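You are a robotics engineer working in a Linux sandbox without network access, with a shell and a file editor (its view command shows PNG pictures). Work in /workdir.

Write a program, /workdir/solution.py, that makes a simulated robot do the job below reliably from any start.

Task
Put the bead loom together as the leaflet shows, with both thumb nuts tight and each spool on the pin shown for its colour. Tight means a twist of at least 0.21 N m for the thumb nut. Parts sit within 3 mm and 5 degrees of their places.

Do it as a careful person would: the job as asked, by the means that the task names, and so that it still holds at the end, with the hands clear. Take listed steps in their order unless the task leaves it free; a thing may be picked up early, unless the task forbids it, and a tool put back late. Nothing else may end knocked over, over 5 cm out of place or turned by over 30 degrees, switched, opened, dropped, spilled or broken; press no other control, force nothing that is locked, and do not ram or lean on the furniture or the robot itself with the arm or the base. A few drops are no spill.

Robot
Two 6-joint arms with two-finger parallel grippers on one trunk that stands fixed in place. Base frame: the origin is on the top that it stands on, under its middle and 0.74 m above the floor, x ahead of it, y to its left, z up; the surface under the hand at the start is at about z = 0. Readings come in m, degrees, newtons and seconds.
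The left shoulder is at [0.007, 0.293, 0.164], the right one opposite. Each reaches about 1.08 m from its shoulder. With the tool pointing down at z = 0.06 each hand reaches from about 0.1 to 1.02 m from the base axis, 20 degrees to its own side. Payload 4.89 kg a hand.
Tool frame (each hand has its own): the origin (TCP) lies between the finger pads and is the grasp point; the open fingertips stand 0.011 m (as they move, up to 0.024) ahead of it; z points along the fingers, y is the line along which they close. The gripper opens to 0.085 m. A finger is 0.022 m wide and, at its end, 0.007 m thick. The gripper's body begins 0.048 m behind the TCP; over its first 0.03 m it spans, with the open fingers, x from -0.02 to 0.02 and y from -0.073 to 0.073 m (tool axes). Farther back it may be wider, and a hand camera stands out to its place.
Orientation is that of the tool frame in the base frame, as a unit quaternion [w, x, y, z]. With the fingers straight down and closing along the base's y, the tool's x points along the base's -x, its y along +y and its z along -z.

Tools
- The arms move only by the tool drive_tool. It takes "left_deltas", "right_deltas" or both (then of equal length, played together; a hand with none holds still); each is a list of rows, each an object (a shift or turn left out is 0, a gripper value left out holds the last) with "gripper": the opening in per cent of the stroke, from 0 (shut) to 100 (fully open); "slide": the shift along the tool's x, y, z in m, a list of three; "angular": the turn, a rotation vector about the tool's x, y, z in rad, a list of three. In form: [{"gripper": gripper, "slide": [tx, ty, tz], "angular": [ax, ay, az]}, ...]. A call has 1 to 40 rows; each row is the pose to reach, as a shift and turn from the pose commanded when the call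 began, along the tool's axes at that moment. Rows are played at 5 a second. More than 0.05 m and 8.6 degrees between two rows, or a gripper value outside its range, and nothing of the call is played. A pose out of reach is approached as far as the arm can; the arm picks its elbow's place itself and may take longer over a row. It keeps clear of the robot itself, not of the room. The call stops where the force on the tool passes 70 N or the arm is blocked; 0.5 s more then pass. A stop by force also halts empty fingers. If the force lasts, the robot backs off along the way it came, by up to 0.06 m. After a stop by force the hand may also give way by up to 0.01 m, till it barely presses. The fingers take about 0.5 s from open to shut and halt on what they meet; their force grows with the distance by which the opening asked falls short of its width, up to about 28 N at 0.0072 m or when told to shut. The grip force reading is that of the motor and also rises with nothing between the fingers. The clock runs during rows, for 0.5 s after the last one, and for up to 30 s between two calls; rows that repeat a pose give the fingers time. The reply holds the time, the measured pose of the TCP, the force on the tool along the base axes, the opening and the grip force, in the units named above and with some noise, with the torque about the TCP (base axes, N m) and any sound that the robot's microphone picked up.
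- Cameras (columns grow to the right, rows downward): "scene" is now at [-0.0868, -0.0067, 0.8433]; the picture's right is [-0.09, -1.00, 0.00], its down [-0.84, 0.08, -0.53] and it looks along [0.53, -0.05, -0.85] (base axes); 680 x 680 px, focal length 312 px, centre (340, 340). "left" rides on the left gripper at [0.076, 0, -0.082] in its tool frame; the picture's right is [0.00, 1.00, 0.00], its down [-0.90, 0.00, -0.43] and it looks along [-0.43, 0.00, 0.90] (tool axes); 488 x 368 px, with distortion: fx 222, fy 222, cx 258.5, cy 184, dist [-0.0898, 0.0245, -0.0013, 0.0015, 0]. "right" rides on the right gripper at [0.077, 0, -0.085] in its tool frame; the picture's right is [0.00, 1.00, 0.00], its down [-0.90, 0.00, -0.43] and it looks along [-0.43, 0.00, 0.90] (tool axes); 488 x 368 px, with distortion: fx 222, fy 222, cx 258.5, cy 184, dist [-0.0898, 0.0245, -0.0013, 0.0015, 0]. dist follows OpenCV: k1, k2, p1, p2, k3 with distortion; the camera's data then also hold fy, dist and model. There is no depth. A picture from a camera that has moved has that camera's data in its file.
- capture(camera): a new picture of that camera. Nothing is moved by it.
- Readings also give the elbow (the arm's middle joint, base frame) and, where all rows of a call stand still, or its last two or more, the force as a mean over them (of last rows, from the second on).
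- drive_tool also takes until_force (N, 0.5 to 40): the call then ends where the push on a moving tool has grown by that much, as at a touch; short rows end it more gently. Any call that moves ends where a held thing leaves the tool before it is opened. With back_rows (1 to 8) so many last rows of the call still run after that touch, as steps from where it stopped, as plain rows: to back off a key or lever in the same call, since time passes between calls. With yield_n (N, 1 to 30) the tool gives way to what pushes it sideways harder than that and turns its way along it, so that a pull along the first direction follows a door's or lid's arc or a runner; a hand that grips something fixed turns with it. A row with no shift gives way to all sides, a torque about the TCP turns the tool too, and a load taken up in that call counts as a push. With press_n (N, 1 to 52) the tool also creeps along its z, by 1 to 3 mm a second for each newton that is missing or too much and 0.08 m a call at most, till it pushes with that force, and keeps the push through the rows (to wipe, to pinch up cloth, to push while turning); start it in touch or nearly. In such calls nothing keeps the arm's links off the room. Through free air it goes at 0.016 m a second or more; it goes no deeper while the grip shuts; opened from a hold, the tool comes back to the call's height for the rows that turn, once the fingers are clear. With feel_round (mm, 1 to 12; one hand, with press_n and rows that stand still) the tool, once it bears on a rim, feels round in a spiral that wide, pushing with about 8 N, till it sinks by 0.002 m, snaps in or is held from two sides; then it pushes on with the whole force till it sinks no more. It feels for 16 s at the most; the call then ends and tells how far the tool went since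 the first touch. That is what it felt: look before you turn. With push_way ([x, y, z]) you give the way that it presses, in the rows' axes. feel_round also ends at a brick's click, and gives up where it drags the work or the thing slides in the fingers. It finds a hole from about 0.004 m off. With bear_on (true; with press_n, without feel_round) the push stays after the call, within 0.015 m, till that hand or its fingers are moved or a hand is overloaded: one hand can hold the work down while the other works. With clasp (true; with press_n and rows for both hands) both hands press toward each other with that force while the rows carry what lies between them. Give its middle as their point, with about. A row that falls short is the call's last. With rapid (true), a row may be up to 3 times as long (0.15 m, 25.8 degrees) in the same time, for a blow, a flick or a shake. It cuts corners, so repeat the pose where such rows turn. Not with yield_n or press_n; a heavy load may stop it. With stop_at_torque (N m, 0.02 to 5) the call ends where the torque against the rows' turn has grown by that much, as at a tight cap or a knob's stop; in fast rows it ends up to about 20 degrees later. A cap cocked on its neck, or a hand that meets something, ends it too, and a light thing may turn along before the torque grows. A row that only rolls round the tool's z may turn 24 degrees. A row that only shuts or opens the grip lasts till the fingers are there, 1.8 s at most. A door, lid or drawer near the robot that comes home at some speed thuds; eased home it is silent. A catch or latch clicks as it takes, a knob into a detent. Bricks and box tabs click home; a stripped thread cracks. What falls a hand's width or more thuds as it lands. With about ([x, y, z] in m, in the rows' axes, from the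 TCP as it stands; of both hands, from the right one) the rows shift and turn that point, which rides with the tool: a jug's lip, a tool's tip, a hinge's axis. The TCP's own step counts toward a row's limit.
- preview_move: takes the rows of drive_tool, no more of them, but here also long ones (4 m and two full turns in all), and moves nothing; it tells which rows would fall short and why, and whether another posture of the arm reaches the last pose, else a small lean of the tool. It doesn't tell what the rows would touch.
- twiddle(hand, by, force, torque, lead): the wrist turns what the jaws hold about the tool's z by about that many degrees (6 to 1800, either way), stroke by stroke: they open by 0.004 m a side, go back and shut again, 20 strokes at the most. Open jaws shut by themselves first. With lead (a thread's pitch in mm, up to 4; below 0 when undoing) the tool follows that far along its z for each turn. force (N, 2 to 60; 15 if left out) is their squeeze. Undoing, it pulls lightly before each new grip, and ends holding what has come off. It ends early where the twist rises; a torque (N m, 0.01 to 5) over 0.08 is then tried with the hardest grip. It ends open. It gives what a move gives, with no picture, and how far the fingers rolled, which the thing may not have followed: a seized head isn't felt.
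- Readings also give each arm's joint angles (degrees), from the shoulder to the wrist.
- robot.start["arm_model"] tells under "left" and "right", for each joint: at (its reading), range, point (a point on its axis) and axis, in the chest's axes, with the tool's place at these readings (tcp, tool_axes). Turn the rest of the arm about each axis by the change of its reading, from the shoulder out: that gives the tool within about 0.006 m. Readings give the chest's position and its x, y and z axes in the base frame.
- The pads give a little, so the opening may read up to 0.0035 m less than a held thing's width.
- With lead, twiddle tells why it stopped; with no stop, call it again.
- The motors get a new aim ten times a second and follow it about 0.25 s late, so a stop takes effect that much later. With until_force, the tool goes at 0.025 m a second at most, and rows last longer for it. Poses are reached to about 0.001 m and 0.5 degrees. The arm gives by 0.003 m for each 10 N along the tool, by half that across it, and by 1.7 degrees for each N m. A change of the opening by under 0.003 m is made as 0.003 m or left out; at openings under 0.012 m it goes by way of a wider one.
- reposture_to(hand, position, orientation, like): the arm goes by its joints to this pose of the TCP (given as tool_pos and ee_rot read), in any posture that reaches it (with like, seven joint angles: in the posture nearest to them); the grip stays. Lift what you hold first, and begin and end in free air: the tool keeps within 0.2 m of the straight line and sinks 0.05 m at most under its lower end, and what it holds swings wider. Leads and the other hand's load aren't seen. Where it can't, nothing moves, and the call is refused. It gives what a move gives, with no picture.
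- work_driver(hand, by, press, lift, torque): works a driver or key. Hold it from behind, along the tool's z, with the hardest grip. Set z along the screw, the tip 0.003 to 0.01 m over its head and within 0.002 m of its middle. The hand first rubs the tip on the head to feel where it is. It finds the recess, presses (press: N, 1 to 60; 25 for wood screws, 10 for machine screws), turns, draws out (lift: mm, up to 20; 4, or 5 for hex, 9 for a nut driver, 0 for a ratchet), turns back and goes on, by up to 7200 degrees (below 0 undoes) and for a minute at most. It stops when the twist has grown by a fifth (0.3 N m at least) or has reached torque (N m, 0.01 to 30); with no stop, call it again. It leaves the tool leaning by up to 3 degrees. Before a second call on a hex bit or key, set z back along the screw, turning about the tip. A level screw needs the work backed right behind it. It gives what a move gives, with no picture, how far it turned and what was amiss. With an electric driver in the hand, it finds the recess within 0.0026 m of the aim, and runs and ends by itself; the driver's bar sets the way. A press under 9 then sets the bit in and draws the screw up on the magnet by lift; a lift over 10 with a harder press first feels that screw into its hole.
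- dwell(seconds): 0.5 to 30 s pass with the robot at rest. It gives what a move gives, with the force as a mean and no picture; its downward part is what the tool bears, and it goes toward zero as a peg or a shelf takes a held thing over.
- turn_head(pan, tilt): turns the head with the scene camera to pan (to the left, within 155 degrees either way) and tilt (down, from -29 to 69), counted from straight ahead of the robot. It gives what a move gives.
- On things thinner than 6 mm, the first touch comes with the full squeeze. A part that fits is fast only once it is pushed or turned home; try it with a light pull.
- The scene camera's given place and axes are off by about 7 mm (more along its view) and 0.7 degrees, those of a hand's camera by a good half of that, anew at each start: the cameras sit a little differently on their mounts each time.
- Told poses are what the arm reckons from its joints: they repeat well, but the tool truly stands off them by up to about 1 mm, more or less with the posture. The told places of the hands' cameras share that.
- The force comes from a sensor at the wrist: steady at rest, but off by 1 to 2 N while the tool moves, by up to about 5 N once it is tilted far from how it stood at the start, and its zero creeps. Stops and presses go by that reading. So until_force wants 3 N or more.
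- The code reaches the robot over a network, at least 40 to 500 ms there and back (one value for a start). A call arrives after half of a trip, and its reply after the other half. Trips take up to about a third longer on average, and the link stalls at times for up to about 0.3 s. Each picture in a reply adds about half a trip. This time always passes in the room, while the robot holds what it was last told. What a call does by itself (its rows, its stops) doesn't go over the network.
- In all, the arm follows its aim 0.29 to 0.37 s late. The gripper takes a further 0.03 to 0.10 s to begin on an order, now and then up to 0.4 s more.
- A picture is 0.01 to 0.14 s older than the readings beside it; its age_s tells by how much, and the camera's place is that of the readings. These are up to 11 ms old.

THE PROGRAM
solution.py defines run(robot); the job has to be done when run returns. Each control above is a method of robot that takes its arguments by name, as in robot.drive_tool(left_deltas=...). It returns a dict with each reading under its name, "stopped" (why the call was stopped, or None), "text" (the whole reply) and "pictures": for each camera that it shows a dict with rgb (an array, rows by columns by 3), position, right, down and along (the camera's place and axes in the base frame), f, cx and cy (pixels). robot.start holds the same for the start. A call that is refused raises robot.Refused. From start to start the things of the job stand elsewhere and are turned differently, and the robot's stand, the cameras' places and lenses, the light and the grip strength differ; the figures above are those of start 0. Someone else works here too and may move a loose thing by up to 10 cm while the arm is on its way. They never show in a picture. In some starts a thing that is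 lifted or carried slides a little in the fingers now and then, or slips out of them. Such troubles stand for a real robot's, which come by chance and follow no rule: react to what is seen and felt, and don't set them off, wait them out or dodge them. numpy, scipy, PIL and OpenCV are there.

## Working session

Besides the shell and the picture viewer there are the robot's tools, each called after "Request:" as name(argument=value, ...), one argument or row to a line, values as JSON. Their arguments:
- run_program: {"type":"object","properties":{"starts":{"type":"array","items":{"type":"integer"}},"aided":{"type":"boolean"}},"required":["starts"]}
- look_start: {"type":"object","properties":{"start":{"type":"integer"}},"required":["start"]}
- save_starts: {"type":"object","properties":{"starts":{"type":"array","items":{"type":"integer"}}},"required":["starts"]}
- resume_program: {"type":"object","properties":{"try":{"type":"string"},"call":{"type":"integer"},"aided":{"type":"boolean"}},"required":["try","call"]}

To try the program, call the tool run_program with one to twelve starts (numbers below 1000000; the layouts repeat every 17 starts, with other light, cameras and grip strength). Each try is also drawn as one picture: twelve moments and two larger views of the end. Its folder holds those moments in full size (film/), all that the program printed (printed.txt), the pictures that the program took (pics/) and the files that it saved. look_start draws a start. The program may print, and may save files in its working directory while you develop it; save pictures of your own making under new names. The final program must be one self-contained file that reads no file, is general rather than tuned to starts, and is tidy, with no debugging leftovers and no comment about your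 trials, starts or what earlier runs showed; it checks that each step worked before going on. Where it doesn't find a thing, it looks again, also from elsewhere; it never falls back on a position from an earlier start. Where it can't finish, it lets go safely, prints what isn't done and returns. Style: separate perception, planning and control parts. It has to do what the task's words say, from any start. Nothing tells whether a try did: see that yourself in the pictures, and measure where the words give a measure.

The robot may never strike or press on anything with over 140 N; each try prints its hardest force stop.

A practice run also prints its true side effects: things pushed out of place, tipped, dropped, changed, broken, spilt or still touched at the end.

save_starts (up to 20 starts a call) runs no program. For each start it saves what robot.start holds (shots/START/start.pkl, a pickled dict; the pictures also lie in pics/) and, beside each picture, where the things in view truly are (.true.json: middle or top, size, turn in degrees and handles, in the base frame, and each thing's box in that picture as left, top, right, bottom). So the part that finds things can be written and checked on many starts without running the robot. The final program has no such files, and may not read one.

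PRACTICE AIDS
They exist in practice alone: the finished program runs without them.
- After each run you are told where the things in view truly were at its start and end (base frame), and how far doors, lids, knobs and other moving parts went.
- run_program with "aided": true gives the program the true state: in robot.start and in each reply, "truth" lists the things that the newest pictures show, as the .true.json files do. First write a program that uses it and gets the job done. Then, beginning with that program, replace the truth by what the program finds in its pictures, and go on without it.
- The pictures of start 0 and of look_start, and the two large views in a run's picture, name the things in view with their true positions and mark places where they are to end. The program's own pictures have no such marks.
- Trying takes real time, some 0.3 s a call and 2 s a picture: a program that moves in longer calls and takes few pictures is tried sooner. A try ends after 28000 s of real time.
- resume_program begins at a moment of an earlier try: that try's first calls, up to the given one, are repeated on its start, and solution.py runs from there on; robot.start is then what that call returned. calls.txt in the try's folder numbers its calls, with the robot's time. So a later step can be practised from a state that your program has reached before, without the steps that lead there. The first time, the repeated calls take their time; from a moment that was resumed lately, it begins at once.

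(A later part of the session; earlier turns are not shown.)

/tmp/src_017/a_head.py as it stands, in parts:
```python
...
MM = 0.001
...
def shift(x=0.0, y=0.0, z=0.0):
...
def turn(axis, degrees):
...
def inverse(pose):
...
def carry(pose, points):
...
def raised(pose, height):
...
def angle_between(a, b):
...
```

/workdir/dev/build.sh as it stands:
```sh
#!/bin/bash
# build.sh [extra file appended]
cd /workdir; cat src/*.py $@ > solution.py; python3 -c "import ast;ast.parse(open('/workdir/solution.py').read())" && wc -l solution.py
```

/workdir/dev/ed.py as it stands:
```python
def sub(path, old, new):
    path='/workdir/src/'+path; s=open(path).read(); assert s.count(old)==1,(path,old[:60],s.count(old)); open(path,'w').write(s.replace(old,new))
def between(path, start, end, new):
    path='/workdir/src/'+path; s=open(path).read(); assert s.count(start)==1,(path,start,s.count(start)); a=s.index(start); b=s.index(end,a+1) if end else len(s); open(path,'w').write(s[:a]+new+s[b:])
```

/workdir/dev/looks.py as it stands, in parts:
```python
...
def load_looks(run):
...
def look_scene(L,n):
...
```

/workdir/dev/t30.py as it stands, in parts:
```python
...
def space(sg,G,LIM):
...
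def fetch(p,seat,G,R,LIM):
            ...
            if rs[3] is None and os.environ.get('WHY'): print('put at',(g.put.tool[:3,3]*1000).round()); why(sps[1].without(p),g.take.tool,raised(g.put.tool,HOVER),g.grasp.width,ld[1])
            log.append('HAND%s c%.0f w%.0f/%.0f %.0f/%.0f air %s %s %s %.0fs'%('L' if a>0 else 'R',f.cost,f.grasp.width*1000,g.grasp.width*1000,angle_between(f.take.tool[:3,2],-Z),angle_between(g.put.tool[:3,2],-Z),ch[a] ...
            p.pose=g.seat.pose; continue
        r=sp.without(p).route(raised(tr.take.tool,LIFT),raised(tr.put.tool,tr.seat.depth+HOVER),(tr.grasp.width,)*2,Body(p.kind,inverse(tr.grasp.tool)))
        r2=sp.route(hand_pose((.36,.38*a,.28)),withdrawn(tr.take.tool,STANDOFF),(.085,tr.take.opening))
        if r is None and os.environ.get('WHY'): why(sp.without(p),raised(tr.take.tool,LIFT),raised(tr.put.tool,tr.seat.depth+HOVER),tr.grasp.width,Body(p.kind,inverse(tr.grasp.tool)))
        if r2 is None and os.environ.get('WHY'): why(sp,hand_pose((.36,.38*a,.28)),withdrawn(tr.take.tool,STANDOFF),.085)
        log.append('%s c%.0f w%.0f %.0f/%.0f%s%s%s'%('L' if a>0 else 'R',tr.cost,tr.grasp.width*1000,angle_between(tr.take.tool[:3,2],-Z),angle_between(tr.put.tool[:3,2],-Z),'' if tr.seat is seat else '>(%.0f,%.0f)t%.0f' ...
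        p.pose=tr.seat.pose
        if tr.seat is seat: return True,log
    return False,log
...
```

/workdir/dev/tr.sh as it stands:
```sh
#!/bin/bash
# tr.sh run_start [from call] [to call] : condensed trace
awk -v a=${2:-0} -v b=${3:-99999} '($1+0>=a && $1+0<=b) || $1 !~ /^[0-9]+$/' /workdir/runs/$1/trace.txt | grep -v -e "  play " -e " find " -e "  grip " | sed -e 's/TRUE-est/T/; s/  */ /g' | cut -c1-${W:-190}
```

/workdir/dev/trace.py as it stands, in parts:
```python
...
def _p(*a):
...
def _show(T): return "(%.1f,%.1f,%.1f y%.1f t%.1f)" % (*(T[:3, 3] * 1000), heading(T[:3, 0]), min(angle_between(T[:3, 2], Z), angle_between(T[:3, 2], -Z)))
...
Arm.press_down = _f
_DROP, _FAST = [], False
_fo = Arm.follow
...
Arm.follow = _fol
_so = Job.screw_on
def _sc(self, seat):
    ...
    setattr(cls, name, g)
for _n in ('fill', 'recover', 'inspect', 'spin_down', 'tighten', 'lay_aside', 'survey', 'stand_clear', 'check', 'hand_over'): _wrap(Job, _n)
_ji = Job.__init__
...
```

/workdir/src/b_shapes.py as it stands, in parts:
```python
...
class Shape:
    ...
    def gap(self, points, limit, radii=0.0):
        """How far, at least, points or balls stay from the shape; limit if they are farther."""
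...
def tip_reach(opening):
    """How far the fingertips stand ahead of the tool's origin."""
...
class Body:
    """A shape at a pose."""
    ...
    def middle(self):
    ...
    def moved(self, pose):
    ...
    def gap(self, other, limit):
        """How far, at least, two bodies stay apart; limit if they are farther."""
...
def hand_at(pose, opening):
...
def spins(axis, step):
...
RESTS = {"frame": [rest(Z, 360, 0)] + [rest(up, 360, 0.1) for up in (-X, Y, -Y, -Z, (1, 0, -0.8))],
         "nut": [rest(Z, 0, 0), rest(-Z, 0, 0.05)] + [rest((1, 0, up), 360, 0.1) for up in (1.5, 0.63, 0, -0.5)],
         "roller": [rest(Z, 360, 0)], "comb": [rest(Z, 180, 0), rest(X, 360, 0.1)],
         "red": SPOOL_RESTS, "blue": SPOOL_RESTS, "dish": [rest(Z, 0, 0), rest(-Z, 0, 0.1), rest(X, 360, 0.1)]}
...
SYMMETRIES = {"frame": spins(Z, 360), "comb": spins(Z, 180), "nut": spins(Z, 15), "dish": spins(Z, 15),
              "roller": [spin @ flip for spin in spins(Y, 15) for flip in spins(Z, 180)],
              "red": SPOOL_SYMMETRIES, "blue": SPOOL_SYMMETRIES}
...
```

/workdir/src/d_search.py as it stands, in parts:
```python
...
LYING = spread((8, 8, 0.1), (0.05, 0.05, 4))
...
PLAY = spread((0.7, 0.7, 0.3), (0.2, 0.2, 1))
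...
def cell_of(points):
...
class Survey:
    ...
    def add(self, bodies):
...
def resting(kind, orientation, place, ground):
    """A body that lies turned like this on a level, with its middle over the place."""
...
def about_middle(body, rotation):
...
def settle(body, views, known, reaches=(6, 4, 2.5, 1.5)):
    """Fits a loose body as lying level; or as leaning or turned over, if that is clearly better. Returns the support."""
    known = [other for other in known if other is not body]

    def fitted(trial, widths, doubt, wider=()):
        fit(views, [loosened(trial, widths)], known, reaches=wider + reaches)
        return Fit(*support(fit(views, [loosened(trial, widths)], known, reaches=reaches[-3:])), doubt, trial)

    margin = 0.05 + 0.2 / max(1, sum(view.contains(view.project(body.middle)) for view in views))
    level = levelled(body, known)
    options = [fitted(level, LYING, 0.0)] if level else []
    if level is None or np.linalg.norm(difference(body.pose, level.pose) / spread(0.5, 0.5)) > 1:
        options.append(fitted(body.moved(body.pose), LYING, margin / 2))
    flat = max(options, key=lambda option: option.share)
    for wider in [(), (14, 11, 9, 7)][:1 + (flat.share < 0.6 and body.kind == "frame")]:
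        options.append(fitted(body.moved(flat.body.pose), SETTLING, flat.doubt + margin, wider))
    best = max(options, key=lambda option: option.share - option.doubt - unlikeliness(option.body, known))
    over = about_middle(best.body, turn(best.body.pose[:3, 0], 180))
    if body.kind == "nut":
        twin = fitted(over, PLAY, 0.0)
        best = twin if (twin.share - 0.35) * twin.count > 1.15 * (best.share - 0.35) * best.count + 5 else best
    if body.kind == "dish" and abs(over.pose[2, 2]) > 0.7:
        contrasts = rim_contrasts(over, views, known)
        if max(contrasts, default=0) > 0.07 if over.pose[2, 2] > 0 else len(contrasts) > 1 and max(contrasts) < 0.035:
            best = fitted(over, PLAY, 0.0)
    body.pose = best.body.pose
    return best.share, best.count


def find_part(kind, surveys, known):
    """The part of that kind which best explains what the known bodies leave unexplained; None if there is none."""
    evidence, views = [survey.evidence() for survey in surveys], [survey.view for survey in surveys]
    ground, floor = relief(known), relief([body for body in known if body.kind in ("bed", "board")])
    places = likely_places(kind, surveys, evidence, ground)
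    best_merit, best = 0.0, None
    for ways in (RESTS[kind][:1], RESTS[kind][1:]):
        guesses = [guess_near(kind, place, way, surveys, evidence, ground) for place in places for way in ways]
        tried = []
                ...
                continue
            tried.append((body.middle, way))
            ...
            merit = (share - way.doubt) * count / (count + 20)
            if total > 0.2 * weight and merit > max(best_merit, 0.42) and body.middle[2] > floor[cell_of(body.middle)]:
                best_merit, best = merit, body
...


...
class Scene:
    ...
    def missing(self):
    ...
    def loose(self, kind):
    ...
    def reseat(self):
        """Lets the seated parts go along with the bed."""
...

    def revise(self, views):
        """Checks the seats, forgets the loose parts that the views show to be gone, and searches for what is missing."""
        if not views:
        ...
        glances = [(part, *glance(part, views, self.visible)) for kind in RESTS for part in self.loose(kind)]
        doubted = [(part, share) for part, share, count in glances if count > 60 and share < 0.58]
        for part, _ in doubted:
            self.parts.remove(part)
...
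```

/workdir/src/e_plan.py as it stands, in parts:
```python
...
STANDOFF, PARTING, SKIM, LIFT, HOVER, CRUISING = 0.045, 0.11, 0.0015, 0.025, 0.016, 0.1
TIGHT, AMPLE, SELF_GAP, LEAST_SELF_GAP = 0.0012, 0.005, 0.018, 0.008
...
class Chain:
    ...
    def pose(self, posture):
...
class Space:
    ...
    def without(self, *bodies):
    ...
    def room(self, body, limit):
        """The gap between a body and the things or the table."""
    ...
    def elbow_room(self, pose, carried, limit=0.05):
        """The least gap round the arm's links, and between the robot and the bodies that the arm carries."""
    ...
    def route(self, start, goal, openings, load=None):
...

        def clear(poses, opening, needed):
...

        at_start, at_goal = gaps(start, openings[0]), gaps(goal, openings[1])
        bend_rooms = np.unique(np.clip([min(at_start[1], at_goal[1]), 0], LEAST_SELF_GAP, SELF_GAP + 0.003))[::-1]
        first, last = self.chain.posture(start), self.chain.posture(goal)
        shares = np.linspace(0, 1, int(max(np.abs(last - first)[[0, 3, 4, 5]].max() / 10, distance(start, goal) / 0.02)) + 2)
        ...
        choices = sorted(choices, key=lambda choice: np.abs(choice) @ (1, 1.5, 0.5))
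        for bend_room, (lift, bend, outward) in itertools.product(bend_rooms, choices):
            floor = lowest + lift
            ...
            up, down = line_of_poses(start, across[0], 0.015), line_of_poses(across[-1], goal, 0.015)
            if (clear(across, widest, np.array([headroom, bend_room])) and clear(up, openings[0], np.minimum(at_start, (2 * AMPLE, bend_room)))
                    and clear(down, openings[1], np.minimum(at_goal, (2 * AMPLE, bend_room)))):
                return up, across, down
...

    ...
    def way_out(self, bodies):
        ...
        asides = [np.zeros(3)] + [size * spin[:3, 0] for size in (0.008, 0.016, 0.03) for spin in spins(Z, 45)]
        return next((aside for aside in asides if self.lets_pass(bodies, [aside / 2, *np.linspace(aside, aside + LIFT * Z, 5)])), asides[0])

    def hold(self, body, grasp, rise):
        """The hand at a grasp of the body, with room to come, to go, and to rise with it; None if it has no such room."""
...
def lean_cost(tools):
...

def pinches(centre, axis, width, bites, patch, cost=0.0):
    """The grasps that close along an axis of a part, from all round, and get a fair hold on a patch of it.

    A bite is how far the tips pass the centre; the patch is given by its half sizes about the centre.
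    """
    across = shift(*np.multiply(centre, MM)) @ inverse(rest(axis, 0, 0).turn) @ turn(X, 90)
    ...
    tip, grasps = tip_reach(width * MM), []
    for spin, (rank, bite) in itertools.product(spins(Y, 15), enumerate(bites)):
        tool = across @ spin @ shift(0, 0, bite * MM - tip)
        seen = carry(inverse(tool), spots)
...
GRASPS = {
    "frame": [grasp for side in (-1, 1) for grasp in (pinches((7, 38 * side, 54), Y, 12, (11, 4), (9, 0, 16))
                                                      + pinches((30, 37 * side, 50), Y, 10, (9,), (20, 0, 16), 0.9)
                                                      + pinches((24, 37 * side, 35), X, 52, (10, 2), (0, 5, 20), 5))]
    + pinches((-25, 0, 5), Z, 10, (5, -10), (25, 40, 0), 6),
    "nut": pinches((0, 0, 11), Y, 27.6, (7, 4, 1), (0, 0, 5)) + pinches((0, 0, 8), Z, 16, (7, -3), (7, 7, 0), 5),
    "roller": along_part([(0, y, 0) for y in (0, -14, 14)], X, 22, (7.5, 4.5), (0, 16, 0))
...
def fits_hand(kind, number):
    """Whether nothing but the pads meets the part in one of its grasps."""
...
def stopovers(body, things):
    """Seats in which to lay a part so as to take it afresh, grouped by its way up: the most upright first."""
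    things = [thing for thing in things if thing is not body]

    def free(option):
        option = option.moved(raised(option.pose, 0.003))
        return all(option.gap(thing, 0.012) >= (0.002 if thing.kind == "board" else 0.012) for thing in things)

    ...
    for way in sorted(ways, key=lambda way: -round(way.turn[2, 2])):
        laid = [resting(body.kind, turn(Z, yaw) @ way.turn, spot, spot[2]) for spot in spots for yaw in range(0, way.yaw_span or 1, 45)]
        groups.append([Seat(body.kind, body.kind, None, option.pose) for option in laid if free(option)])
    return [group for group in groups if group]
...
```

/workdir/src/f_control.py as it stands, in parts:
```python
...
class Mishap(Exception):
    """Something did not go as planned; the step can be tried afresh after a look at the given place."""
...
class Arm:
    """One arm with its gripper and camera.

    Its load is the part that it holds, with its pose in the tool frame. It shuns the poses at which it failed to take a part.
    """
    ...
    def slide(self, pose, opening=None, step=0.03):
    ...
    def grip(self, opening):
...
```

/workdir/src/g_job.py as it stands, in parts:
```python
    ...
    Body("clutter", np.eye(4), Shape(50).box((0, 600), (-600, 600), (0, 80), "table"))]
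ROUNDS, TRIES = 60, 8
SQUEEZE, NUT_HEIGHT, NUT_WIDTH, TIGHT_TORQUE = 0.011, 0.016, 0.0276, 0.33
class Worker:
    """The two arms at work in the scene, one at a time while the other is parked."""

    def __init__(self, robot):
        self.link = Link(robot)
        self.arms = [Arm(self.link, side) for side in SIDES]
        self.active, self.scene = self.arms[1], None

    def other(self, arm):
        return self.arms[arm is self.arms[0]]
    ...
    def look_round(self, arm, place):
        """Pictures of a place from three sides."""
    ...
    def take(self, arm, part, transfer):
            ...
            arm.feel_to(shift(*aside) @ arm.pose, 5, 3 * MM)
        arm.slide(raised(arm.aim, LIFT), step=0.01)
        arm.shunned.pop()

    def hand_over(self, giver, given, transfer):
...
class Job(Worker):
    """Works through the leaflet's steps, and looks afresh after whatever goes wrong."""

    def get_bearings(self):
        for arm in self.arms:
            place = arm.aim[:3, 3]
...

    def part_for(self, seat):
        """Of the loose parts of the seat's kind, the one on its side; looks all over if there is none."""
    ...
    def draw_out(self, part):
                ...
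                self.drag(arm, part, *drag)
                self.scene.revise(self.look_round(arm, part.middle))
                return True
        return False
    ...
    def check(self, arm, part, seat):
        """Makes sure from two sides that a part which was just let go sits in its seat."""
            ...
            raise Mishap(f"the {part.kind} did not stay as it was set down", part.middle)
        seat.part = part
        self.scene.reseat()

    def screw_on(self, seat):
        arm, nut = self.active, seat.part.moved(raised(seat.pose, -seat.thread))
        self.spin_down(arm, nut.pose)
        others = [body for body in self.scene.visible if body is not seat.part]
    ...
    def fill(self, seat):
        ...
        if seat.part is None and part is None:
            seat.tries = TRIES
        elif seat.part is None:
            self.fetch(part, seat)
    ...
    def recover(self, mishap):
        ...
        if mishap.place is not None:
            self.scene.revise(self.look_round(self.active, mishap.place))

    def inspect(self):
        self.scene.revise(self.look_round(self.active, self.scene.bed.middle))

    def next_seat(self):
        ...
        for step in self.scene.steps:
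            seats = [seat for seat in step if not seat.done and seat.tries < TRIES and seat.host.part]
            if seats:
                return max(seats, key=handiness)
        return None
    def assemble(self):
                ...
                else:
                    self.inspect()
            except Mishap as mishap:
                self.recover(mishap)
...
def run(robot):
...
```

View /tmp/a.png

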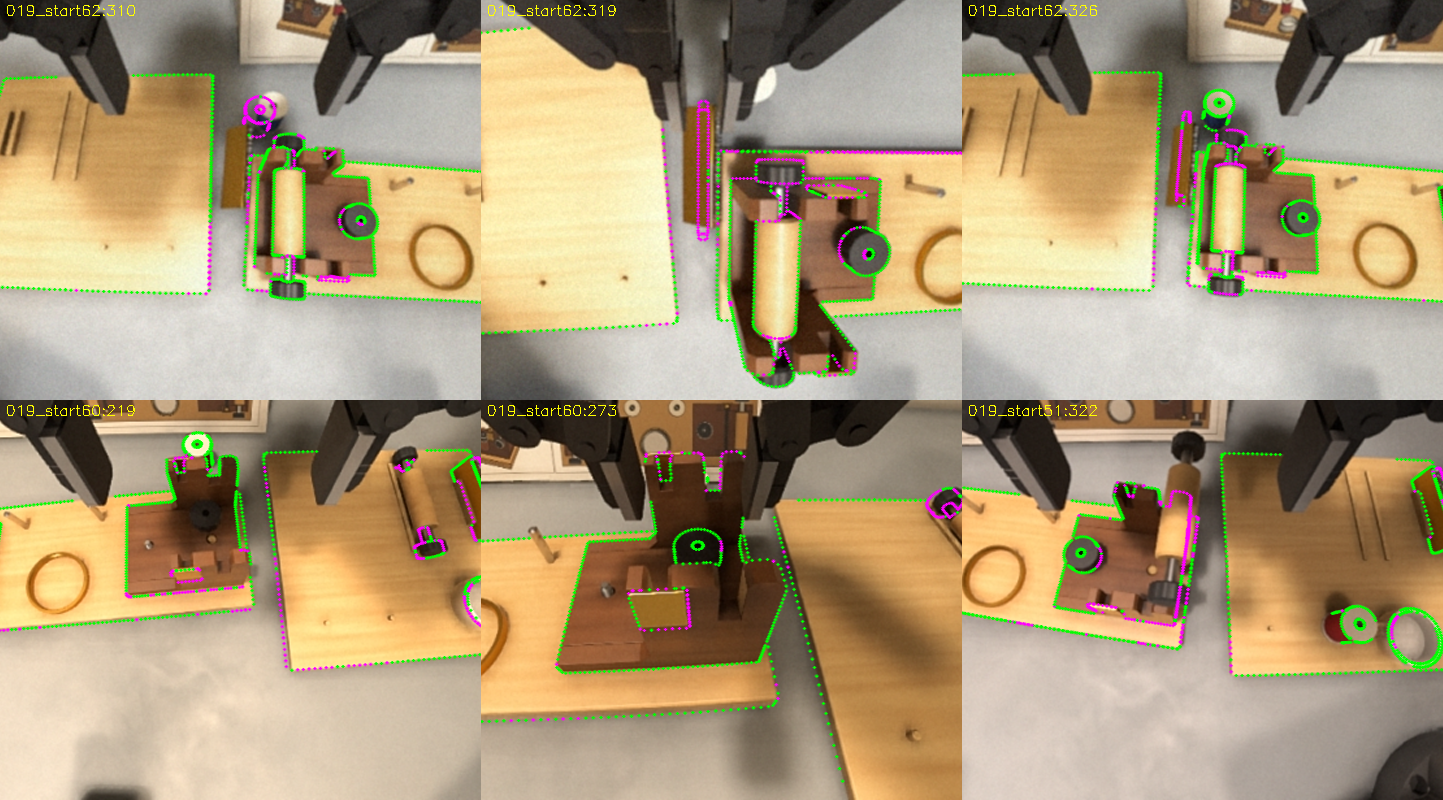

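```bash
cd /workdir && awk '$1>=495 && $1<=520' runs/019_start62/trace.txt | grep -v -e "settle3" -e "None 0.0" | sed 's/  */ /g' | cut -c1-170 | head -24; echo; W=200 dev/tr.sh 019_start52 165 232 | grep -v -e "## " -e "settle. frame" -e "None 0.0" -e track | head -22; grep " find nut" runs/019_start52/trace.txt | cut -c1-100; sed -n '/^def hand_shape/,/^def /p;/^def tip_reach/,/^def /p' src/b_shapes.py
```

```text
495 932 grip 59 -> 59.2 F [-0.5 -1.5 0.5] 0.0
495 932 MISHAP DEV DROP dish
495 932 ## recover
497 936 play r 13 {'rapid': True} (312.1,-178.3,173.3 y69.9 t7.8) e [ 0.23 -0.25 0.08] F [-1.2 0. 0.6] Tz -0.02 op 85.1 
500 940 play r 13 {'rapid': True} (292.6,-191.4,173.0 y179.9 t8.2) e [-0.02 -0.15 -0.07] F [-0.8 -0.8 -0.4] Tz 0.00 op 85.1 
503 944 play r 13 {'rapid': True} (311.6,-204.9,173.7 y-69.9 t8.0) e [-0.02 -0.25 0.28] F [-0.9 -0.3 0.1] Tz 0.00 op 85.1 
504 944 find dish (312.4,-182.4,20.3 y-0.0 t0.0) (0.9458553194999695, 295)
504 944 ## fill bead dish
506 980 play r 27 {'rapid': True} (312.8,-91.8,119.0 y75.1 t10.0) e [0.15 0.08 0.01] F [-1.2 -0.8 0.2] Tz 0.05 op 85.1 
509 984 play r 13 {'rapid': True} (329.5,-187.1,77.7 y164.8 t15.0) e [-0.13 -0.04 0.1 ] F [-0.4 -0.6 0.2] Tz 0.01 op 64.0 
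510 984 settle2 dish 0.91 220 [0.19 -0.10 0.22|0.0 -0.0 -0.0] (312.6,-182.3,20.1 y-15.0 t0.0) TRUE-est [-0.6 -0.7 -0.1] yaw 97.0 tilt 180
511 986 play r 2 {} (327.9,-186.9,69.3 y164.8 t14.7) e [-0.14 -0.27 -0.05] F [-0.7 -0.9 0.1] Tz -0.01 op 64.0 
512 989 play r 10 {'until_force': 5} (318.9,-183.1,34.1 y165.4 t14.8) e [-0.01 0.28 0.14] F [-0.3 0.3 0.1] Tz 0.04 op 64.0 
513 990 grip 37 -> 48.0 F [-0.7 -0.1 0.6] 35.0
514 992 play r 4 {} (319.1,-183.7,59.1 y165.4 t15.3) e [ 0.09 -0.16 0.07] F [ 0.1 -0.8 -0.6] Tz -0.01 op 48.0 
514 992 ## hand_over
514 992 MISHAP the right arm finds no way
514 992 ## recover
514 992 ## lay_aside
514 992 MISHAP there is no place to lay the dish down
514 992 ## lay_aside
514 992 MISHAP there is no place to lay the dish down
515 1025 play r 10 {'until_force': 4} (318.7,-183.7,34.3 y165.4 t15.4) e [-0.15 -0.08 -0.04] F [ 0.5 -0.4 0.6] Tz 0.02 op 48.0 stopped in row..ose now lies on the row's l
516 1026 grip 58 -> 57.6 F [-0.1 -0.5 -0.2] 0.0

165 248 MISHAP DEV DROP nut
175 260 plan nut (351.2,-57.0,-0.0 y3.4 t14.6) -> (211.8,56.9,34.1 y97.6 t0.0) cost 0.9 g0.0 w28 take (353.5,-58.3,27.6 y152.5 t0.5) put (211.2,52.5,61.4 y-97.4 t15.0) op 44/44 0.4s
183 273 settle2 nut 0.71 181 [0.14 0.34 -0.04|0.1 -0.0 0.3] (350.9,-57.2,-0.0 y152.9 t14.6) T [2.3 0.1 0.2] yaw -122.0 tilt 180
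190 286 sight nut 0.57/60 load [-0.00 -0.00 0.00|-0.0 -0.0 0.0] T [0. 1.6 1.4] yaw -12.0 tilt 165
192 291 lower nut at [0.35 0.23 1.47]
193 300 FEEL it sank and bears again, or is held from two sides; the com ['the right tool went since the first touch: [-0.0033, -0.0002, -0.0095]']
193 300 felt by 9.8 F [-0.7 0. 1.2] op 27.6
194 300 sight nut 0.17/31 load [0.02 0.00 -9.60|0.0 -0.0 0.0] T [-0. 2.5 11.3] yaw -14.0 tilt 180
201 308 settle2 nut 0.89 174 [0.88 0.49 9.92|-178.7 -5.4 2.5] (209.7,59.5,44.9 y100.8 t1.9) T [-0.6 0.8 -0.8] yaw -14.0 tilt 180
201 308 MISHAP the nut did not stay as it was set down
210 319 settle3 nut 0.69 253 [0.12 1.28 17.48|180.0 0.0 -0.1] (209.2,58.8,52.2 y97.7 t0.0) T [-0.2 1.2 -8.2] yaw -14.0 tilt 180
210 319 glance roller 0.59 76 (335.5,313.6,20.4 y90.0 t0.0)
210 319 settle3 nut 0.69 253 [0.12 1.28 17.48|180.0 0.0 -0.1] (209.2,58.8,52.2 y97.7 t0.0) T [-0.2 1.2 -8.2] yaw -14.0 tilt 180
210 319 plan nut (202.3,-264.7,9.2 y-0.0 t0.0) -> (233.2,-109.7,34.6 y-82.3 t0.0) cost 1.3 g0.3 w28 take (203.7,-259.7,39.4 y-105.0 t15.0) put (231.2,-104.9,64.9 y-67.3 t15.0) op 44/44 1.1s
216 330 settle2 nut 0.90 157 [-0.08 -0.37 -0.06|0.0 0.0 0.0] (202.7,-264.8,9.1 y75.0 t0.0) T [-0.7 0.8 -0.1] yaw 121.0 tilt 0
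223 341 sight nut 0.89/56 load [-0.00 -0.00 0.00|-0.0 -0.0 0.0] T [-0.1 -0.9 0.2] yaw 158.0 tilt 0
225 346 lower nut at [-0.21 -0.29 -0.95]
232 353 settle2 nut 0.93 154 [-0.10 -0.02 -0.02|-0.0 -0.0 0.0] (234.0,-109.4,34.7 y-82.8 t0.1) T [-1. 0.4 -0.7] yaw 157.0 tilt 0
232 353 plan nut (209.0,57.5,16.7 y-98.0 t0.2) None 7.9s
232 353 plan nut (209.0,57.5,16.7 y-98.0 t0.2) None 8.0s
232 353 plan nut (209.0,57.5,16.7 y-98.0 t0.2) None 7.3s
232 353 plan nut (209.0,57.5,16.7 y-98.0 t0.2) None 8.6s
 39    37    find nut (202.3,-264.7,9.2 y-0.0 t0.0) (0.9288329214041238, 487)
 39    37    find nut (251.1,200.3,9.0 y-0.0 t0.0) (0.8345692001026253, 493)
130   194    find nut (398.0,135.0,0.0 y0.0 t0.0) (0.984674334526062, 261)
152   224    find nut (223.4,52.6,28.1 y0.0 t0.0) (0.902542769908905, 230)
175   260    find nut (351.2,-57.0,-0.0 y3.4 t14.6) (0.995708167552948, 233)
347   578    find nut (209.3,58.5,44.3 y-0.0 t0.0) (0.8606693744659424, 239)
363   634    find nut (206.9,58.5,44.4 y-0.0 t0.0) (0.9130658507347107, 261)
def tip_reach(opening):
    """How far the fingertips stand ahead of the tool's origin."""
    sine = (opening / 2 - 0.0057) / 0.0575
    return 0.011 + 0.0575 * (np.sqrt(1 - sine ** 2) - 0.765)


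@functools.lru_cache(maxsize=None)
def hand_shape(opening):
def hand_shape(opening):
    """The gripper and its camera in the tool frame, for an opening in whole millimetres."""
    half, tip = opening / 2, tip_reach(opening * MM) / MM
    swing = (42.6 - half) / 42.6
    shape = Shape(4)
    for side in (-1, 1):
        for width, outline in (
                (11, [(half, tip), (half + 7, tip), (half + 7, tip - 38), (half, tip - 38)]),
                (8, [(half + 7, tip - 4), (half + 12, tip - 7), (half + 27, tip - 45), (half + 7, tip - 45)]),
                (19.5, [(half + 1, tip - 41), (half + 13, tip - 40), (half + 16, tip - 48), (20, -85), (6, -80)]),
                (13.5, [(half + 10, tip - 44), (half + 29, tip - 45), (half + 33, tip - 50),
                        (73 - 7 * swing, -88 + 14 * swing), (28, -92)])):
            shape.prism([(side * y, z) for y, z in outline], -width, width, "robot", "x")
    shape.spacing = 8
    shape.cylinder((0, 0), 40, -200, -66, "robot").box((-55, -35), (-15, 15), (-130, -90), "robot")
    return shape.box((35, 102), (-16, 16), (-125, -92), "robot")


def shoulder_shape():
```

```bash
cd /workdir && cat dev/looks.py; sed -n '/^class Body/,/^def /p' src/b_shapes.py; sed -n '/    def gap/,/^    def /p' src/b_shapes.py | head -24; cat > /tmp/t40.py <<'E'
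import sys; sys.argv=['x','0','0']; exec(open('/workdir/dev/t30.py').read()); exec(open('/workdir/dev/looks.py').read().split('\n',1)[1])
L=load_looks('019_start62'); v,K,held=look_scene(L,510)
R=[Body('collar',shift(.06,y,0)) for y in (-.42,.42)]; LIM=np.array([(-.15,-.66,-1),(.58,.58,.66)])
p=[k for k in K if k.kind=='dish'][0]; sp=space(-1,K+R,LIM).without(p)
T=[x for x in L if x['n']==510][0]['tool']@shift(0,0,STANDOFF); ld=Body('dish',inverse(T)@p.pose)
for dz in np.arange(0,.12,.01):
    P=raised(T,dz); bs=[hand_at(P,.048),ld.moved(P@ld.pose)]
    print('%.0f'%(dz*1000),[(min(sp.things,key=lambda t:b.gap(t,.05)).kind,round(1000*sp.room(b,.05),1)) for b in bs],round(1000*sp.elbow_room(P,bs,.05)))
E
python3 /tmp/t40.py
```

```text
# usage: exec; L=load_looks(run); v,K,held=look_scene(L,n)
exec(open('/workdir/dev/lib.py').read())
def load_looks(run):
    d=glob.glob(f'/workdir/runs/{run}*')[0] if '_' in run else None
    L={l['n']:l for l in pickle.load(open(d+'/looks.pkl','rb'))}
    fs=sorted(f for f in glob.glob(d+'/pics/*.png') if not os.path.basename(f).startswith('000_'))
    fs=sorted(fs,key=lambda f:int(os.path.basename(f).split('_')[0]))
    for l,f in zip(L.values(),fs): l['file']=f
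    return L
def look_scene(L,n):
    l=L[n]; m=Mount(); m.correction=l['mount']; pic=dict(l['pic'],rgb=cv2.imread(l['file'])[...,::-1])
    v=View(pic,m,[hand_at(l['tool'],l['opening'])]+[hand_at(T,.085) if k=='hand' else Body(k,T) for k,T in l['blockers']])
    K=[Body(k,T.copy()) for k,T in l['scene'] or []]
    held=l['load'] and Body(l['load'][0],l['tool']@l['load'][1])
    return v,K,held
def draw(v,bodies,K,S=2,crop=None,gain=1.0):
    os_=[Outline(v,b,K) for b in bodies]
    for o in os_: o.search(1.5)
    return overlay(v,os_,S=S,crop=crop,gain=gain)
def save(ims,cols=2,name='/tmp/a.png'):
    while len(ims)%cols: ims.append(0*ims[0])
    cv2.imwrite(name,np.vstack([np.hstack(ims[i:i+cols]) for i in range(0,len(ims),cols)])[...,::-1])
class Body:
    """A shape at a pose."""

    def __init__(self, kind, pose, shape=None):
        self.kind, self.pose, self.shape = kind, pose, shape or SHAPES[kind]

    @property
    def middle(self):
        return carry(self.pose, self.shape.bounds.mean(0))

    @property
    def radius(self):
        return np.linalg.norm(self.shape.bounds[1] - self.shape.bounds[0]) / 2

    @property
    def bottom(self):
        return carry(self.pose, self.shape.skin)[:, 2].min()

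    def moved(self, pose):
        return Body(self.kind, pose, self.shape)

    def gap(self, other, limit):
        """How far, at least, two bodies stay apart; limit if they are farther."""
        if np.linalg.norm(self.middle - other.middle) > self.radius + other.radius + limit:
            return limit
        relative = inverse(self.pose) @ other.pose
        limit = self.shape.gap(carry(relative, other.shape.skin), limit)
        return other.shape.gap(carry(inverse(relative), self.shape.skin), limit)


def joined(bodies):
    def gap(self, points, limit, radii=0.0):
        """How far, at least, points or balls stay from the shape; limit if they are farther."""
        radii = np.broadcast_to(radii, len(points))
        near = np.max(np.maximum(self.bounds[0] - points, points - self.bounds[1]), 1) - radii < limit
        if not near.any():
            return limit
        planes, firsts = self.faces
        outside = np.maximum.reduceat(planes[:, :3] @ points[near].T - planes[:, 3:], firsts)
        return min(limit, float(np.min(outside - radii[near])))


BED_TOP, BOARD_TOP, PLATE_TOP, CHEEK_TOP = 18, 9, 10, 70.4
STUD_X, STUD_TOP, THREAD, DOWEL_X, DOWEL_TOP, FRAME_X = 85, 37, 6, 140, 28, 115
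PIN_X, PIN_Y, PIN_TOP, RING_Y, RING_TOP = 38, 36, 48, -24.5, 24
ROLLER_SLOT_X, ROLLER_SLOT_FLOOR, COMB_SLOT_X, COMB_SLOT_FLOOR = 32, 46, 7, 54


def bed_shape():
    shape = Shape(4).box((-171.8, 171.8), (-59.8, 59.8), (0.7, BED_TOP), "pine")
    for end in (-1, 1):
        shape.cylinder((end * STUD_X, 0), 3, BED_TOP, STUD_TOP - 1.5, "steel", edges=False)
        shape.cylinder((end * DOWEL_X, 0), 3.75, BED_TOP, DOWEL_TOP, "pine", edges=False)
        shape.cylinder((end * PIN_X, PIN_Y), 2.5, BED_TOP, PIN_TOP - 1, "steel", edges=False)
    return shape.tube((0, RING_Y), 25, 28, BED_TOP, RING_TOP, "brass", edges=False)Traceback (most recent call last):
  File "/tmp/t40.py", line 5, in <module>
    T=[x for x in L if x['n']==510][0]['tool']@shift(0,0,STANDOFF); ld=Body('dish',inverse(T)@p.pose)
                       ~^^^^^
TypeError: 'int' object is not subscriptable
```

```bash
cd /workdir && sed -i "s/\[x for x in L if x\['n'\]==510\]\[0\]/L[510]/" /tmp/t40.py && python3 /tmp/t40.py
```

```text
0 [('bed', 7.6), ('bed', np.float64(0.3))] 50
10 [('bed', 9.2), ('bed', 1.8)] 50
20 [('roller', 14.1), ('bed', 2.3)] 50
30 [('roller', 14.8), ('roller', 6.2)] 50
40 [('roller', 13.0), ('roller', 4.4)] 50
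50 [('roller', 12.8), ('roller', 4.4)] 50
60 [('roller', 12.0), ('roller', 4.3)] 50
70 [('roller', 12.8), ('roller', 4.4)] 50
80 [('roller', 20.7), ('roller', 4.3)] 50
90 [('frame', 24.9), ('roller', 10.8)] 50
100 [('frame', 28.1), ('frame', 16.8)] 50
110 [('comb', 34.7), ('comb', 19.9)] 50
```

```bash
cd /workdir && rm -rf /tmp/src_019 && cp -r src /tmp/src_019 && python3 - <<'E'
exec(open('/workdir/dev/ed.py').read())
# route: a second pass with the least margins
sub('e_plan.py','''        bend_rooms = np.unique(np.clip([min(at_start[1], at_goal[1]), 0], LEAST_SELF_GAP, SELF_GAP + 0.003))[::-1]
''','''        margins = (2 * AMPLE, np.clip(min(at_start[1], at_goal[1]), LEAST_SELF_GAP, SELF_GAP + 0.003)), (TIGHT + MM, LEAST_SELF_GAP)
''')
sub('e_plan.py','''        for bend_room, (lift, bend, outward) in itertools.product(bend_rooms, choices):''','''        for margin, (lift, bend, outward) in itertools.product(margins, choices):''')
sub('e_plan.py','''            if (clear(across, widest, np.array([headroom, bend_room])) and clear(up, openings[0], np.minimum(at_start, (2 * AMPLE, bend_room)))
                    and clear(down, openings[1], np.minimum(at_goal, (2 * AMPLE, bend_room)))):''','''            if (clear(across, widest, np.array([headroom, margin[1]])) and clear(up, openings[0], np.minimum(at_start, margin))
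                    and clear(down, openings[1], np.minimum(at_goal, margin))):''')
sub('e_plan.py','''[aside / 2, *np.linspace(aside, aside + LIFT * Z, 5)])), asides[0])''','''[aside / 2, *(aside + rises)])), asides[0])''')
sub('e_plan.py','''        return next((aside for aside in asides if''','''        rises = np.linspace(0 * Z, 0.7 * CRUISING * Z, 11)
        return next((aside for aside in asides if''')
# off-centre pinches
sub('e_plan.py','''def pinches(centre, axis, width, bites, patch, cost=0.0):
    """The grasps that close along an axis of a part, from all round, and get a fair hold on a patch of it.

    A bite is how far the tips pass the centre; the patch is given by its half sizes about the centre.
    """''','''def pinches(centre, axis, width, bites, patch, cost=0.0, offsets=(0,)):
    """The grasps that close along an axis of a part, from all round, and get a fair hold on a patch of it.

    A bite is how far the tips pass the centre, an offset how far the middle of the pads misses it sideways.
    The patch is given by its half sizes about the centre.
    """''')
sub('e_plan.py','''    for spin, (rank, bite) in itertools.product(spins(Y, 15), enumerate(bites)):
        tool = across @ spin @ shift(0, 0, bite * MM - tip)''','''    for spin, (rank, bite), offset in itertools.product(spins(Y, 15), enumerate(bites), offsets):
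        tool = across @ spin @ shift(offset * MM, 0, bite * MM - tip)''')
sub('e_plan.py','''    "nut": pinches((0, 0, 11), Y, 27.6, (7, 4, 1), (0, 0, 5)) + pinches((0, 0, 8), Z, 16, (7, -3), (7, 7, 0), 5),''',
'''    "nut": pinches((0, 0, 11), Y, 27.6, (7, 4, 1), (0, 0, 5)) + pinches((0, 0, 11), Y, 27.6, (5, 3, 1.5), (0, 0, 5), 3, (-7, -4, 4, 7))
    + pinches((0, 0, 8), Z, 16, (7, -3), (7, 7, 0), 5),''')
# nut twin
sub('d_search.py','''    margin = 0.05 + 0.2''','''    def overturned(option):
        return about_middle(option.body, turn(option.body.pose[:3, 0], 180))

    def either_way_up(option):
        if body.kind != "nut":
            return option
        twin = fitted(overturned(option), PLAY, option.doubt)
        return twin if (twin.share - 0.35) * twin.count > 1.15 * (option.share - 0.35) * option.count + 5 else option

    margin = 0.05 + 0.2''')
sub('d_search.py','''    options = [fitted(level, LYING, 0.0)] if level else []
''','''    options = [either_way_up(fitted(level, LYING, 0.0))] if level else []
''')
sub('d_search.py','''    over = about_middle(best.body, turn(best.body.pose[:3, 0], 180))
    if body.kind == "nut":
        twin = fitted(over, PLAY, 0.0)
        best = twin if (twin.share - 0.35) * twin.count > 1.15 * (best.share - 0.35) * best.count + 5 else best
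''','''    if level is None or best is not options[0]:
        best = either_way_up(best)
    over = overturned(best)
''')
# phantoms under the leaflet
sub('d_search.py','''            if total > 0.2 * weight and merit > max(best_merit, 0.42) and body.middle[2] > floor[cell_of(body.middle)]:''',
'''            buried = body.middle[2] < floor[cell_of(body.middle)] or any(b.kind == "leaflet" and body.gap(b, MM) < -4 * MM for b in known)
            if total > 0.2 * weight and merit > max(best_merit, 0.42) and not buried:''')
sub('d_search.py','''    def revise(self, views):
        """Checks the seats, forgets the loose parts that the views show to be gone, and searches for what is missing."""''',
'''    def revise(self, views, place=None):
        """Checks the seats, forgets the loose parts that the views show to be gone, and searches for what is missing.

        If the views are aimed at a place, what is believed to lie there is searched for afresh in any case.
        """''')
sub('d_search.py','''        doubted = [(part, share) for part, share, count in glances if count > 60 and share < 0.58]
''','''        doubted = [(part, share * (count > 30)) for part, share, count in glances
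                   if count > 60 and share < 0.58 or place is not None and np.linalg.norm((part.middle - place)[:2]) < 0.012]
''')
sub('g_job.py','''        arm.slide(raised(arm.aim, LIFT), step=0.01)
        arm.shunned.pop()
''','''        arm.slide(raised(arm.aim, LIFT), step=0.01)
''')
sub('g_job.py','''        seat.part = part
        self.scene.reseat()

    def screw_on''','''        seat.part = part
        self.scene.reseat()
        for each in self.arms:
            each.shunned.clear()

    def screw_on''')
sub('f_control.py','''It shuns the poses at which it failed to take a part.''','''It shuns the grips that have been tried in vain.''')
sub('g_job.py','''                self.scene.revise(self.look_round(arm, part.middle))
                return True''','''                self.review(part.middle)
                return True''')
sub('g_job.py','''            self.scene.revise(self.look_round(self.active, mishap.place))

    def inspect(self):
        self.scene.revise(self.look_round(self.active, self.scene.bed.middle))
''','''            self.review(mishap.place)
''')
sub('g_job.py','''                    self.inspect()
''','''                    self.review(self.scene.bed.middle)
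''')
sub('g_job.py','''    def part_for(self, seat):''','''    def review(self, place):
        """Looks at a place from all round, with the arm in use unless the place is far over on the other side."""
        arm = self.active if self.active.outward * place[1] > -0.12 else self.other(self.active)
        self.scene.revise(self.look_round(arm, place), place)

    def part_for(self, seat):''')
E
grep -n "def fetch" -A14 src/g_job.py; sed -n '/^class Seat/,/^def leaflet_steps/p' src/b_shapes.py
```

```text
330:    def fetch(self, part, seat):
331-        """Brings a part into its seat; or, where no grasp suits both places, to a place from which one will."""
332-        moved = self.move_part(part, [seat])
333-        if moved:
334-            return self.check(self.active, *moved)
335-        for seats in stopovers(part, self.scene.visible):
336-            if self.move_part(part, seats) or self.turn_over(part, seats):
337-                return None
338-        if not self.draw_out(part):
339-            raise Mishap(f"the {part.kind} cannot be gripped where it lies", part.middle)
340-        return None
341-
342-    def check(self, arm, part, seat):
343-        """Makes sure from two sides that a part which was just let go sits in its seat."""
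344-        views = [self.look(arm)] + self.look_across(arm, part, arm.pose)
class Seat:
    """The place of one part, on the part in another seat or on the table.

    Depth is how far the part goes in when it is set down, and thread how far it is screwed down after that.
    A part that comes to rest no more than the slack short of its depth has found the way in.
    """

    def __init__(self, name, kind, host, place, depth=0, thread=0):
        self.name, self.kind, self.host, self.place = name, kind, host, place
        self.depth, self.thread = depth * MM, thread * MM
        self.slack = np.clip(self.depth / 2, 0.002, 0.008) if host else 0.03
        self.part, self.tight, self.tries = None, False, 0

    @property
    def done(self):
        return self.part is not None and (self.tight or not self.thread)

    @property
    def pose(self):
        """Where the part is when it has been set down, or once it is tight."""
        pose = self.host.part.pose @ self.place if self.host else self.place
        return raised(pose, 0 if self.tight else self.thread)

    def offset(self, part):
        return part.middle - part.moved(self.pose).middle

    def holds(self, part):
        off = self.offset(part)
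        return np.hypot(*off[:2]) < 0.006 and abs(off[2]) < 0.003 + self.thread and misalignment(part, self.pose) < 4.5


def leaflet_steps(bed, spool_order):
```

```bash
cd /workdir && python3 - <<'E'
exec(open('/workdir/dev/ed.py').read())
sub('g_job.py','''            return self.check(self.active, *moved)
        for seats in''','''            return self.check(self.active, *moved)
        if np.linalg.norm((part.middle - self.reviewed)[:2]) > 0.04:
            return self.review(part.middle)
        for seats in''')
sub('g_job.py','''        self.scene.revise(self.look_round(arm, place), place)
''','''        self.scene.revise(self.look_round(arm, place), place)
        self.reviewed = place
''')
sub('g_job.py','''    def get_bearings(self):
''','''    def __init__(self, robot):
        super().__init__(robot)
        self.reviewed, self.lost = np.zeros(3), set()

    def get_bearings(self):
''')
sub('g_job.py','''            seat.tries = TRIES
''','''            self.lost.add(seat.kind)
''')
sub('g_job.py','''            seats = [seat for seat in step if not seat.done and seat.tries < TRIES and seat.host.part]
''','''            seats = [seat for seat in step if not seat.done and seat.tries < TRIES and seat.host.part
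                     and (seat.part or seat.kind not in self.lost or self.scene.loose(seat.kind))]
''')
sub('g_job.py','ROUNDS, TRIES = 60, 8','ROUNDS, TRIES = 80, 12')
E
sed -i "s/'stand_clear', 'check', 'hand_over'/'stand_clear', 'check', 'hand_over', 'drag'/; s/'recover', 'inspect'/'recover', 'review'/" dev/trace.py
sed -i "s/^WAYS=.*/WAYS={'frame':[0,0,1,2,3,4],'nut':[int(c) for c in os.environ.get('NW','0134')],'roller':[0],'comb':[1],'red':[0,1],'blue':[0,1],'dish':[0,1]}/" dev/t30.py
dev/build.sh && python3 dev/names.py; (NW=1 timeout 560 python3 dev/t30.py 21 10 nut | cut -c1-260 > /tmp/r1.txt 2>&1 & NW=1 timeout 560 python3 dev/t30.py 22 10 nut | cut -c1-260 > /tmp/r2.txt 2>&1; wait); cat /tmp/r1.txt /tmp/r2.txt
```

```text
2225 solution.py
unused ['run']
unused methods []
ok   1 nut w1 [241 206  17] y152 HANDL c4 w28/28 30/30 air [-22. -55.   9.] [-22.  55. -81.] .... 37s | R c8 w28 30/60 249s
ok   16 nut w1 [250 249  17] y-90 HANDL c4 w28/28 30/30 air [-22. -55.   9.] [-22.  55. -81.] .... 33s | R c9 w28 30/60 234s
```

```bash
cd /workdir && cat > /tmp/t41.py <<'E'
import sys; sys.argv=['x','0','0']; exec(open('/workdir/dev/t30.py').read())
print(len(GRASPS['nut']))
LIM=np.array([(-.15,-.66,-1),(.58,.58,.66)]); sp=space(1,[],LIM)
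inv=resting('nut',RESTS['nut'][1].turn,np.array([.33,.2,0]),0); side=resting('nut',RESTS['nut'][4].turn,np.array([.33,.2,0]),0)
S=np.array(SYMMETRIES['nut'])
for n,g in enumerate(GRASPS['nut']):
    if n%2: continue
    r=[]
    for b in (inv,side):
        P=b.pose@S; c=lean_cost(P@g.tool); i=c.argmin(); T=P[i]@g.tool
        r.append((angle_between(T[:3,2],-Z),min(hand_at(T,w).bottom for w in (g.width,g.width+.006))*1000))
    if r[0][0]<62 and r[1][0]<62 and r[0][1]>0 and r[1][1]>-3:
        c=carry(inverse(g.tool),np.array([0,0,.011]))*1000
        print(n,g.cost,g.width,'off %.0f bite %.1f'%(c[0],tip_reach(g.width)*1000-c[2]),np.round(r,1).tolist(),fits_hand('nut',n))
E
python3 /tmp/t41.py
```

```text
752
188 3.35 0.027600000000000003 off -7 bite 3.0 [[45.0, 0.1], [45.0, -1.2]] True
194 3.7 0.027600000000000003 off -7 bite 1.5 [[45.0, 1.2], [45.0, -0.2]] True
210 3.35 0.027600000000000003 off -7 bite 3.0 [[60.0, 0.1], [30.0, 2.0]] True
216 3.7 0.027600000000000003 off -7 bite 1.5 [[60.0, 0.9], [30.0, 3.3]] True
594 3.35 0.027600000000000003 off 7 bite 3.0 [[45.0, 0.1], [45.0, -1.2]] True
602 3.7 0.027600000000000003 off 7 bite 1.5 [[45.0, 1.2], [45.0, -0.2]] True
624 3.7 0.027600000000000003 off 7 bite 1.5 [[30.0, 1.8], [60.0, -2.7]] True
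626 3.7 0.027600000000000003 off 4 bite 1.5 [[30.0, 0.3], [60.0, -0.1]] True
```

```bash
cd /workdir && python3 - <<'E'
exec(open('/workdir/dev/ed.py').read())
sub('e_plan.py','(5, 3, 1.5), (0, 0, 5), 3, (-7, -4, 4, 7))','(5, 2.2), (0, 0, 5), 3, (-8, 8))')
sub('e_plan.py','''    """Seats in which to lay a part so as to take it afresh, grouped by its way up: the most upright first."""
''','''    """Seats in which to lay a part so as to take it afresh, grouped by its way up: the most upright first.

    Where it is not upright, it may be let go from just above the ground, which leaves more room for the fingers.
    """
''')
sub('e_plan.py','''        laid = [resting(body.kind, turn(Z, yaw) @ way.turn, spot, spot[2]) for spot in spots for yaw in range(0, way.yaw_span or 1, 45)]
''','''        laid = [resting(body.kind, turn(Z, yaw) @ way.turn, spot, spot[2] + 0.0035 * (way.turn[2, 2] < 0.5))
                for spot in spots for yaw in range(0, way.yaw_span or 1, 45)]
''')
sub('e_plan.py','''(0.002 if thing.kind == "board" else 0.012)''','''(0.002 if thing.kind == "board" else 0.012)''')
s=open('dev/t30.py').read()
s=s.replace("        p.pose=tr.seat.pose\n","        p.pose=tr.seat.pose if tr.seat is seat or tr.seat.pose[2,2]>.5 else raised(tr.seat.pose,-.0035)\n")
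open('dev/t30.py','w').write(s)
E
python3 /tmp/t41.py; cat > /tmp/prof.py <<'E'
import cProfile,pstats,sys,runpy
sys.argv=['dev/t30.py','21','1','nut']
cProfile.run("runpy.run_path('dev/t30.py',run_name='__main__')",'/tmp/p.out')
pstats.Stats('/tmp/p.out').sort_stats('cumtime').print_stats(22)
E
NW=1 timeout 500 python3 /tmp/prof.py | cut -c1-150 | grep -v "^$"
```

```text
378
138 3.35 0.027600000000000003 off -8 bite 2.2 [[45.0, 1.4], [45.0, -1.4]] True
144 3.35 0.027600000000000003 off -8 bite 2.2 [[60.0, 1.4], [30.0, 2.2]] True
266 3.35 0.027600000000000003 off 8 bite 2.2 [[45.0, 1.4], [45.0, -1.4]] True
ok   1 nut w1 [241 206  17] y152 HANDL c8 w28/28 60/0 air [-20. -58. -66.] [-21.  58. -25.] .... 60s | R c0 w28 0/0 60s
Sun Dec 27 00:24:29 2026    /tmp/p.out
         60359551 function calls (60300241 primitive calls) in 61.102 seconds
   Ordered by: cumulative time
   List reduced from 2393 to 22 due to restriction <22>
   ncalls  tottime  percall  cumtime  percall filename:lineno(function)
    391/1    0.006    0.000   61.105   61.105 {built-in method builtins.exec}
        1    0.000    0.000   61.105   61.105 <string>:1(<module>)
        1    0.000    0.000   61.105   61.105 <frozen runpy>:269(run_path)
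        1    0.000    0.000   61.100   61.100 <frozen runpy>:91(_run_module_code)
        1    0.000    0.000   61.100   61.100 <frozen runpy>:65(_run_code)
        1    0.001    0.001   61.100   61.100 dev/t30.py:1(<module>)
        1    0.000    0.000   60.496   60.496 dev/t30.py:26(fetch)
        1    0.022    0.022   59.923   59.923 /workdir/src/e_plan.py:334(plan_handover)
    35510    0.021    0.000   35.884    0.001 {built-in method builtins.all}
      705    0.421    0.001   35.004    0.050 /workdir/src/e_plan.py:318(meeting)
    73309    0.238    0.000   33.268    0.000 /workdir/src/e_plan.py:328(<genexpr>)
   416515    1.136    0.000   28.641    0.000 /workdir/src/b_shapes.py:253(gap)
    13748    0.025    0.000   27.811    0.002 /workdir/src/e_plan.py:155(roomy)
    24008    0.117    0.000   26.942    0.001 /workdir/src/e_plan.py:89(room)
      261    0.021    0.000   22.437    0.086 /workdir/src/e_plan.py:211(best_hold)
     6195    0.033    0.000   22.394    0.004 /workdir/src/e_plan.py:186(hold)
   435844    5.415    0.000   17.368    0.000 /workdir/src/b_shapes.py:106(gap)
    14695    0.542    0.000   17.015    0.001 /workdir/src/e_plan.py:96(elbow_room)
115023/70605    0.033    0.000   15.894    0.000 {built-in method builtins.min}
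    13989    0.013    0.000   13.738    0.001 /workdir/src/e_plan.py:192(<genexpr>)
    30339    1.107    0.000   12.748    0.000 /workdir/src/e_plan.py:51(links)
  2497980    9.814    0.000    9.814    0.000 {method 'reduce' of 'numpy.ufunc' objects}
```

```bash
cd /workdir && python3 - <<'E'
s=open('dev/trace.py').read()
a=s.index("_DROP, _FAST = [], False"); b=s.index("_so = Job.screw_on")
s=s[:a]+'''_DROP, _FAST, _MODES = [], False, None
_fo = Arm.follow
def _fol(self, legs, opening=None):
    if self.load and self.load.kind in _DROP and len(legs) == 3 and len(legs[1]) > 5 and _S.get('may'):
        _S['may'] = False
        _DROP.remove(self.load.kind); k = int(len(legs[1]) * np.random.default_rng(_S['n'] + int(1e4 * self.pose[0, 3])).uniform(.1, 1)) + 1
        _fo(self, [legs[0], legs[1][:k]]); self.grip(self.opening + .012); self.grip_width = 0.0
        raise Mishap('DEV DROP ' + self.load.kind, self.pose[:3, 3])
    _fo(self, legs, opening)
Arm.follow = _fol
_put = Worker.put
def _pu(self, arm, hold, seat):
    _S['may'] = seat.host is not None and angle_between(hold.tool[:3, 2], -Z) < 32
    _p('  put', seat.name, 'lean %.0f' % angle_between(hold.tool[:3, 2], -Z), _show(hold.body.pose))
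    try: return _put(self, arm, hold, seat)
    finally: _S['may'] = False
Worker.put = _pu
_as = Job.assemble
def _a(self):
    if _MODES:
        kinds, drops = _MODES[int(1e4 * abs(self.link.robot.start['left_tool_pos'][0]) + 1e4 * abs(self.link.robot.start['right_tool_pos'][1])) % len(_MODES)]
        _DROP[:] = drops; _p('MODE', kinds)
        for seat in self.scene.seats: seat.tries = -12 if seat.kind in kinds else TRIES
    _as(self)
Job.assemble = _a
'''+s[b:]
open('dev/trace.py','w').write(s)
E
cat > dev/opt.py <<'E'
_FAST = True
_MODES = [(('frame', 'nut'), ['nut'] * 9), (('frame', 'roller', 'comb'), ['roller'] * 6 + ['comb'] * 5)]
E
dev/build.sh dev/trace.py dev/opt.py; cp -r src /tmp/src_020; (NW=1 timeout 3000 python3 dev/t30.py 21 14 nut | cut -c1-260 > /tmp/r1.txt 2>&1 &  timeout 3000 python3 dev/t16.py $(seq 0 12) 14 15 16 > /tmp/r2.txt 2>&1 &)
```

```text
2368 solution.py
```

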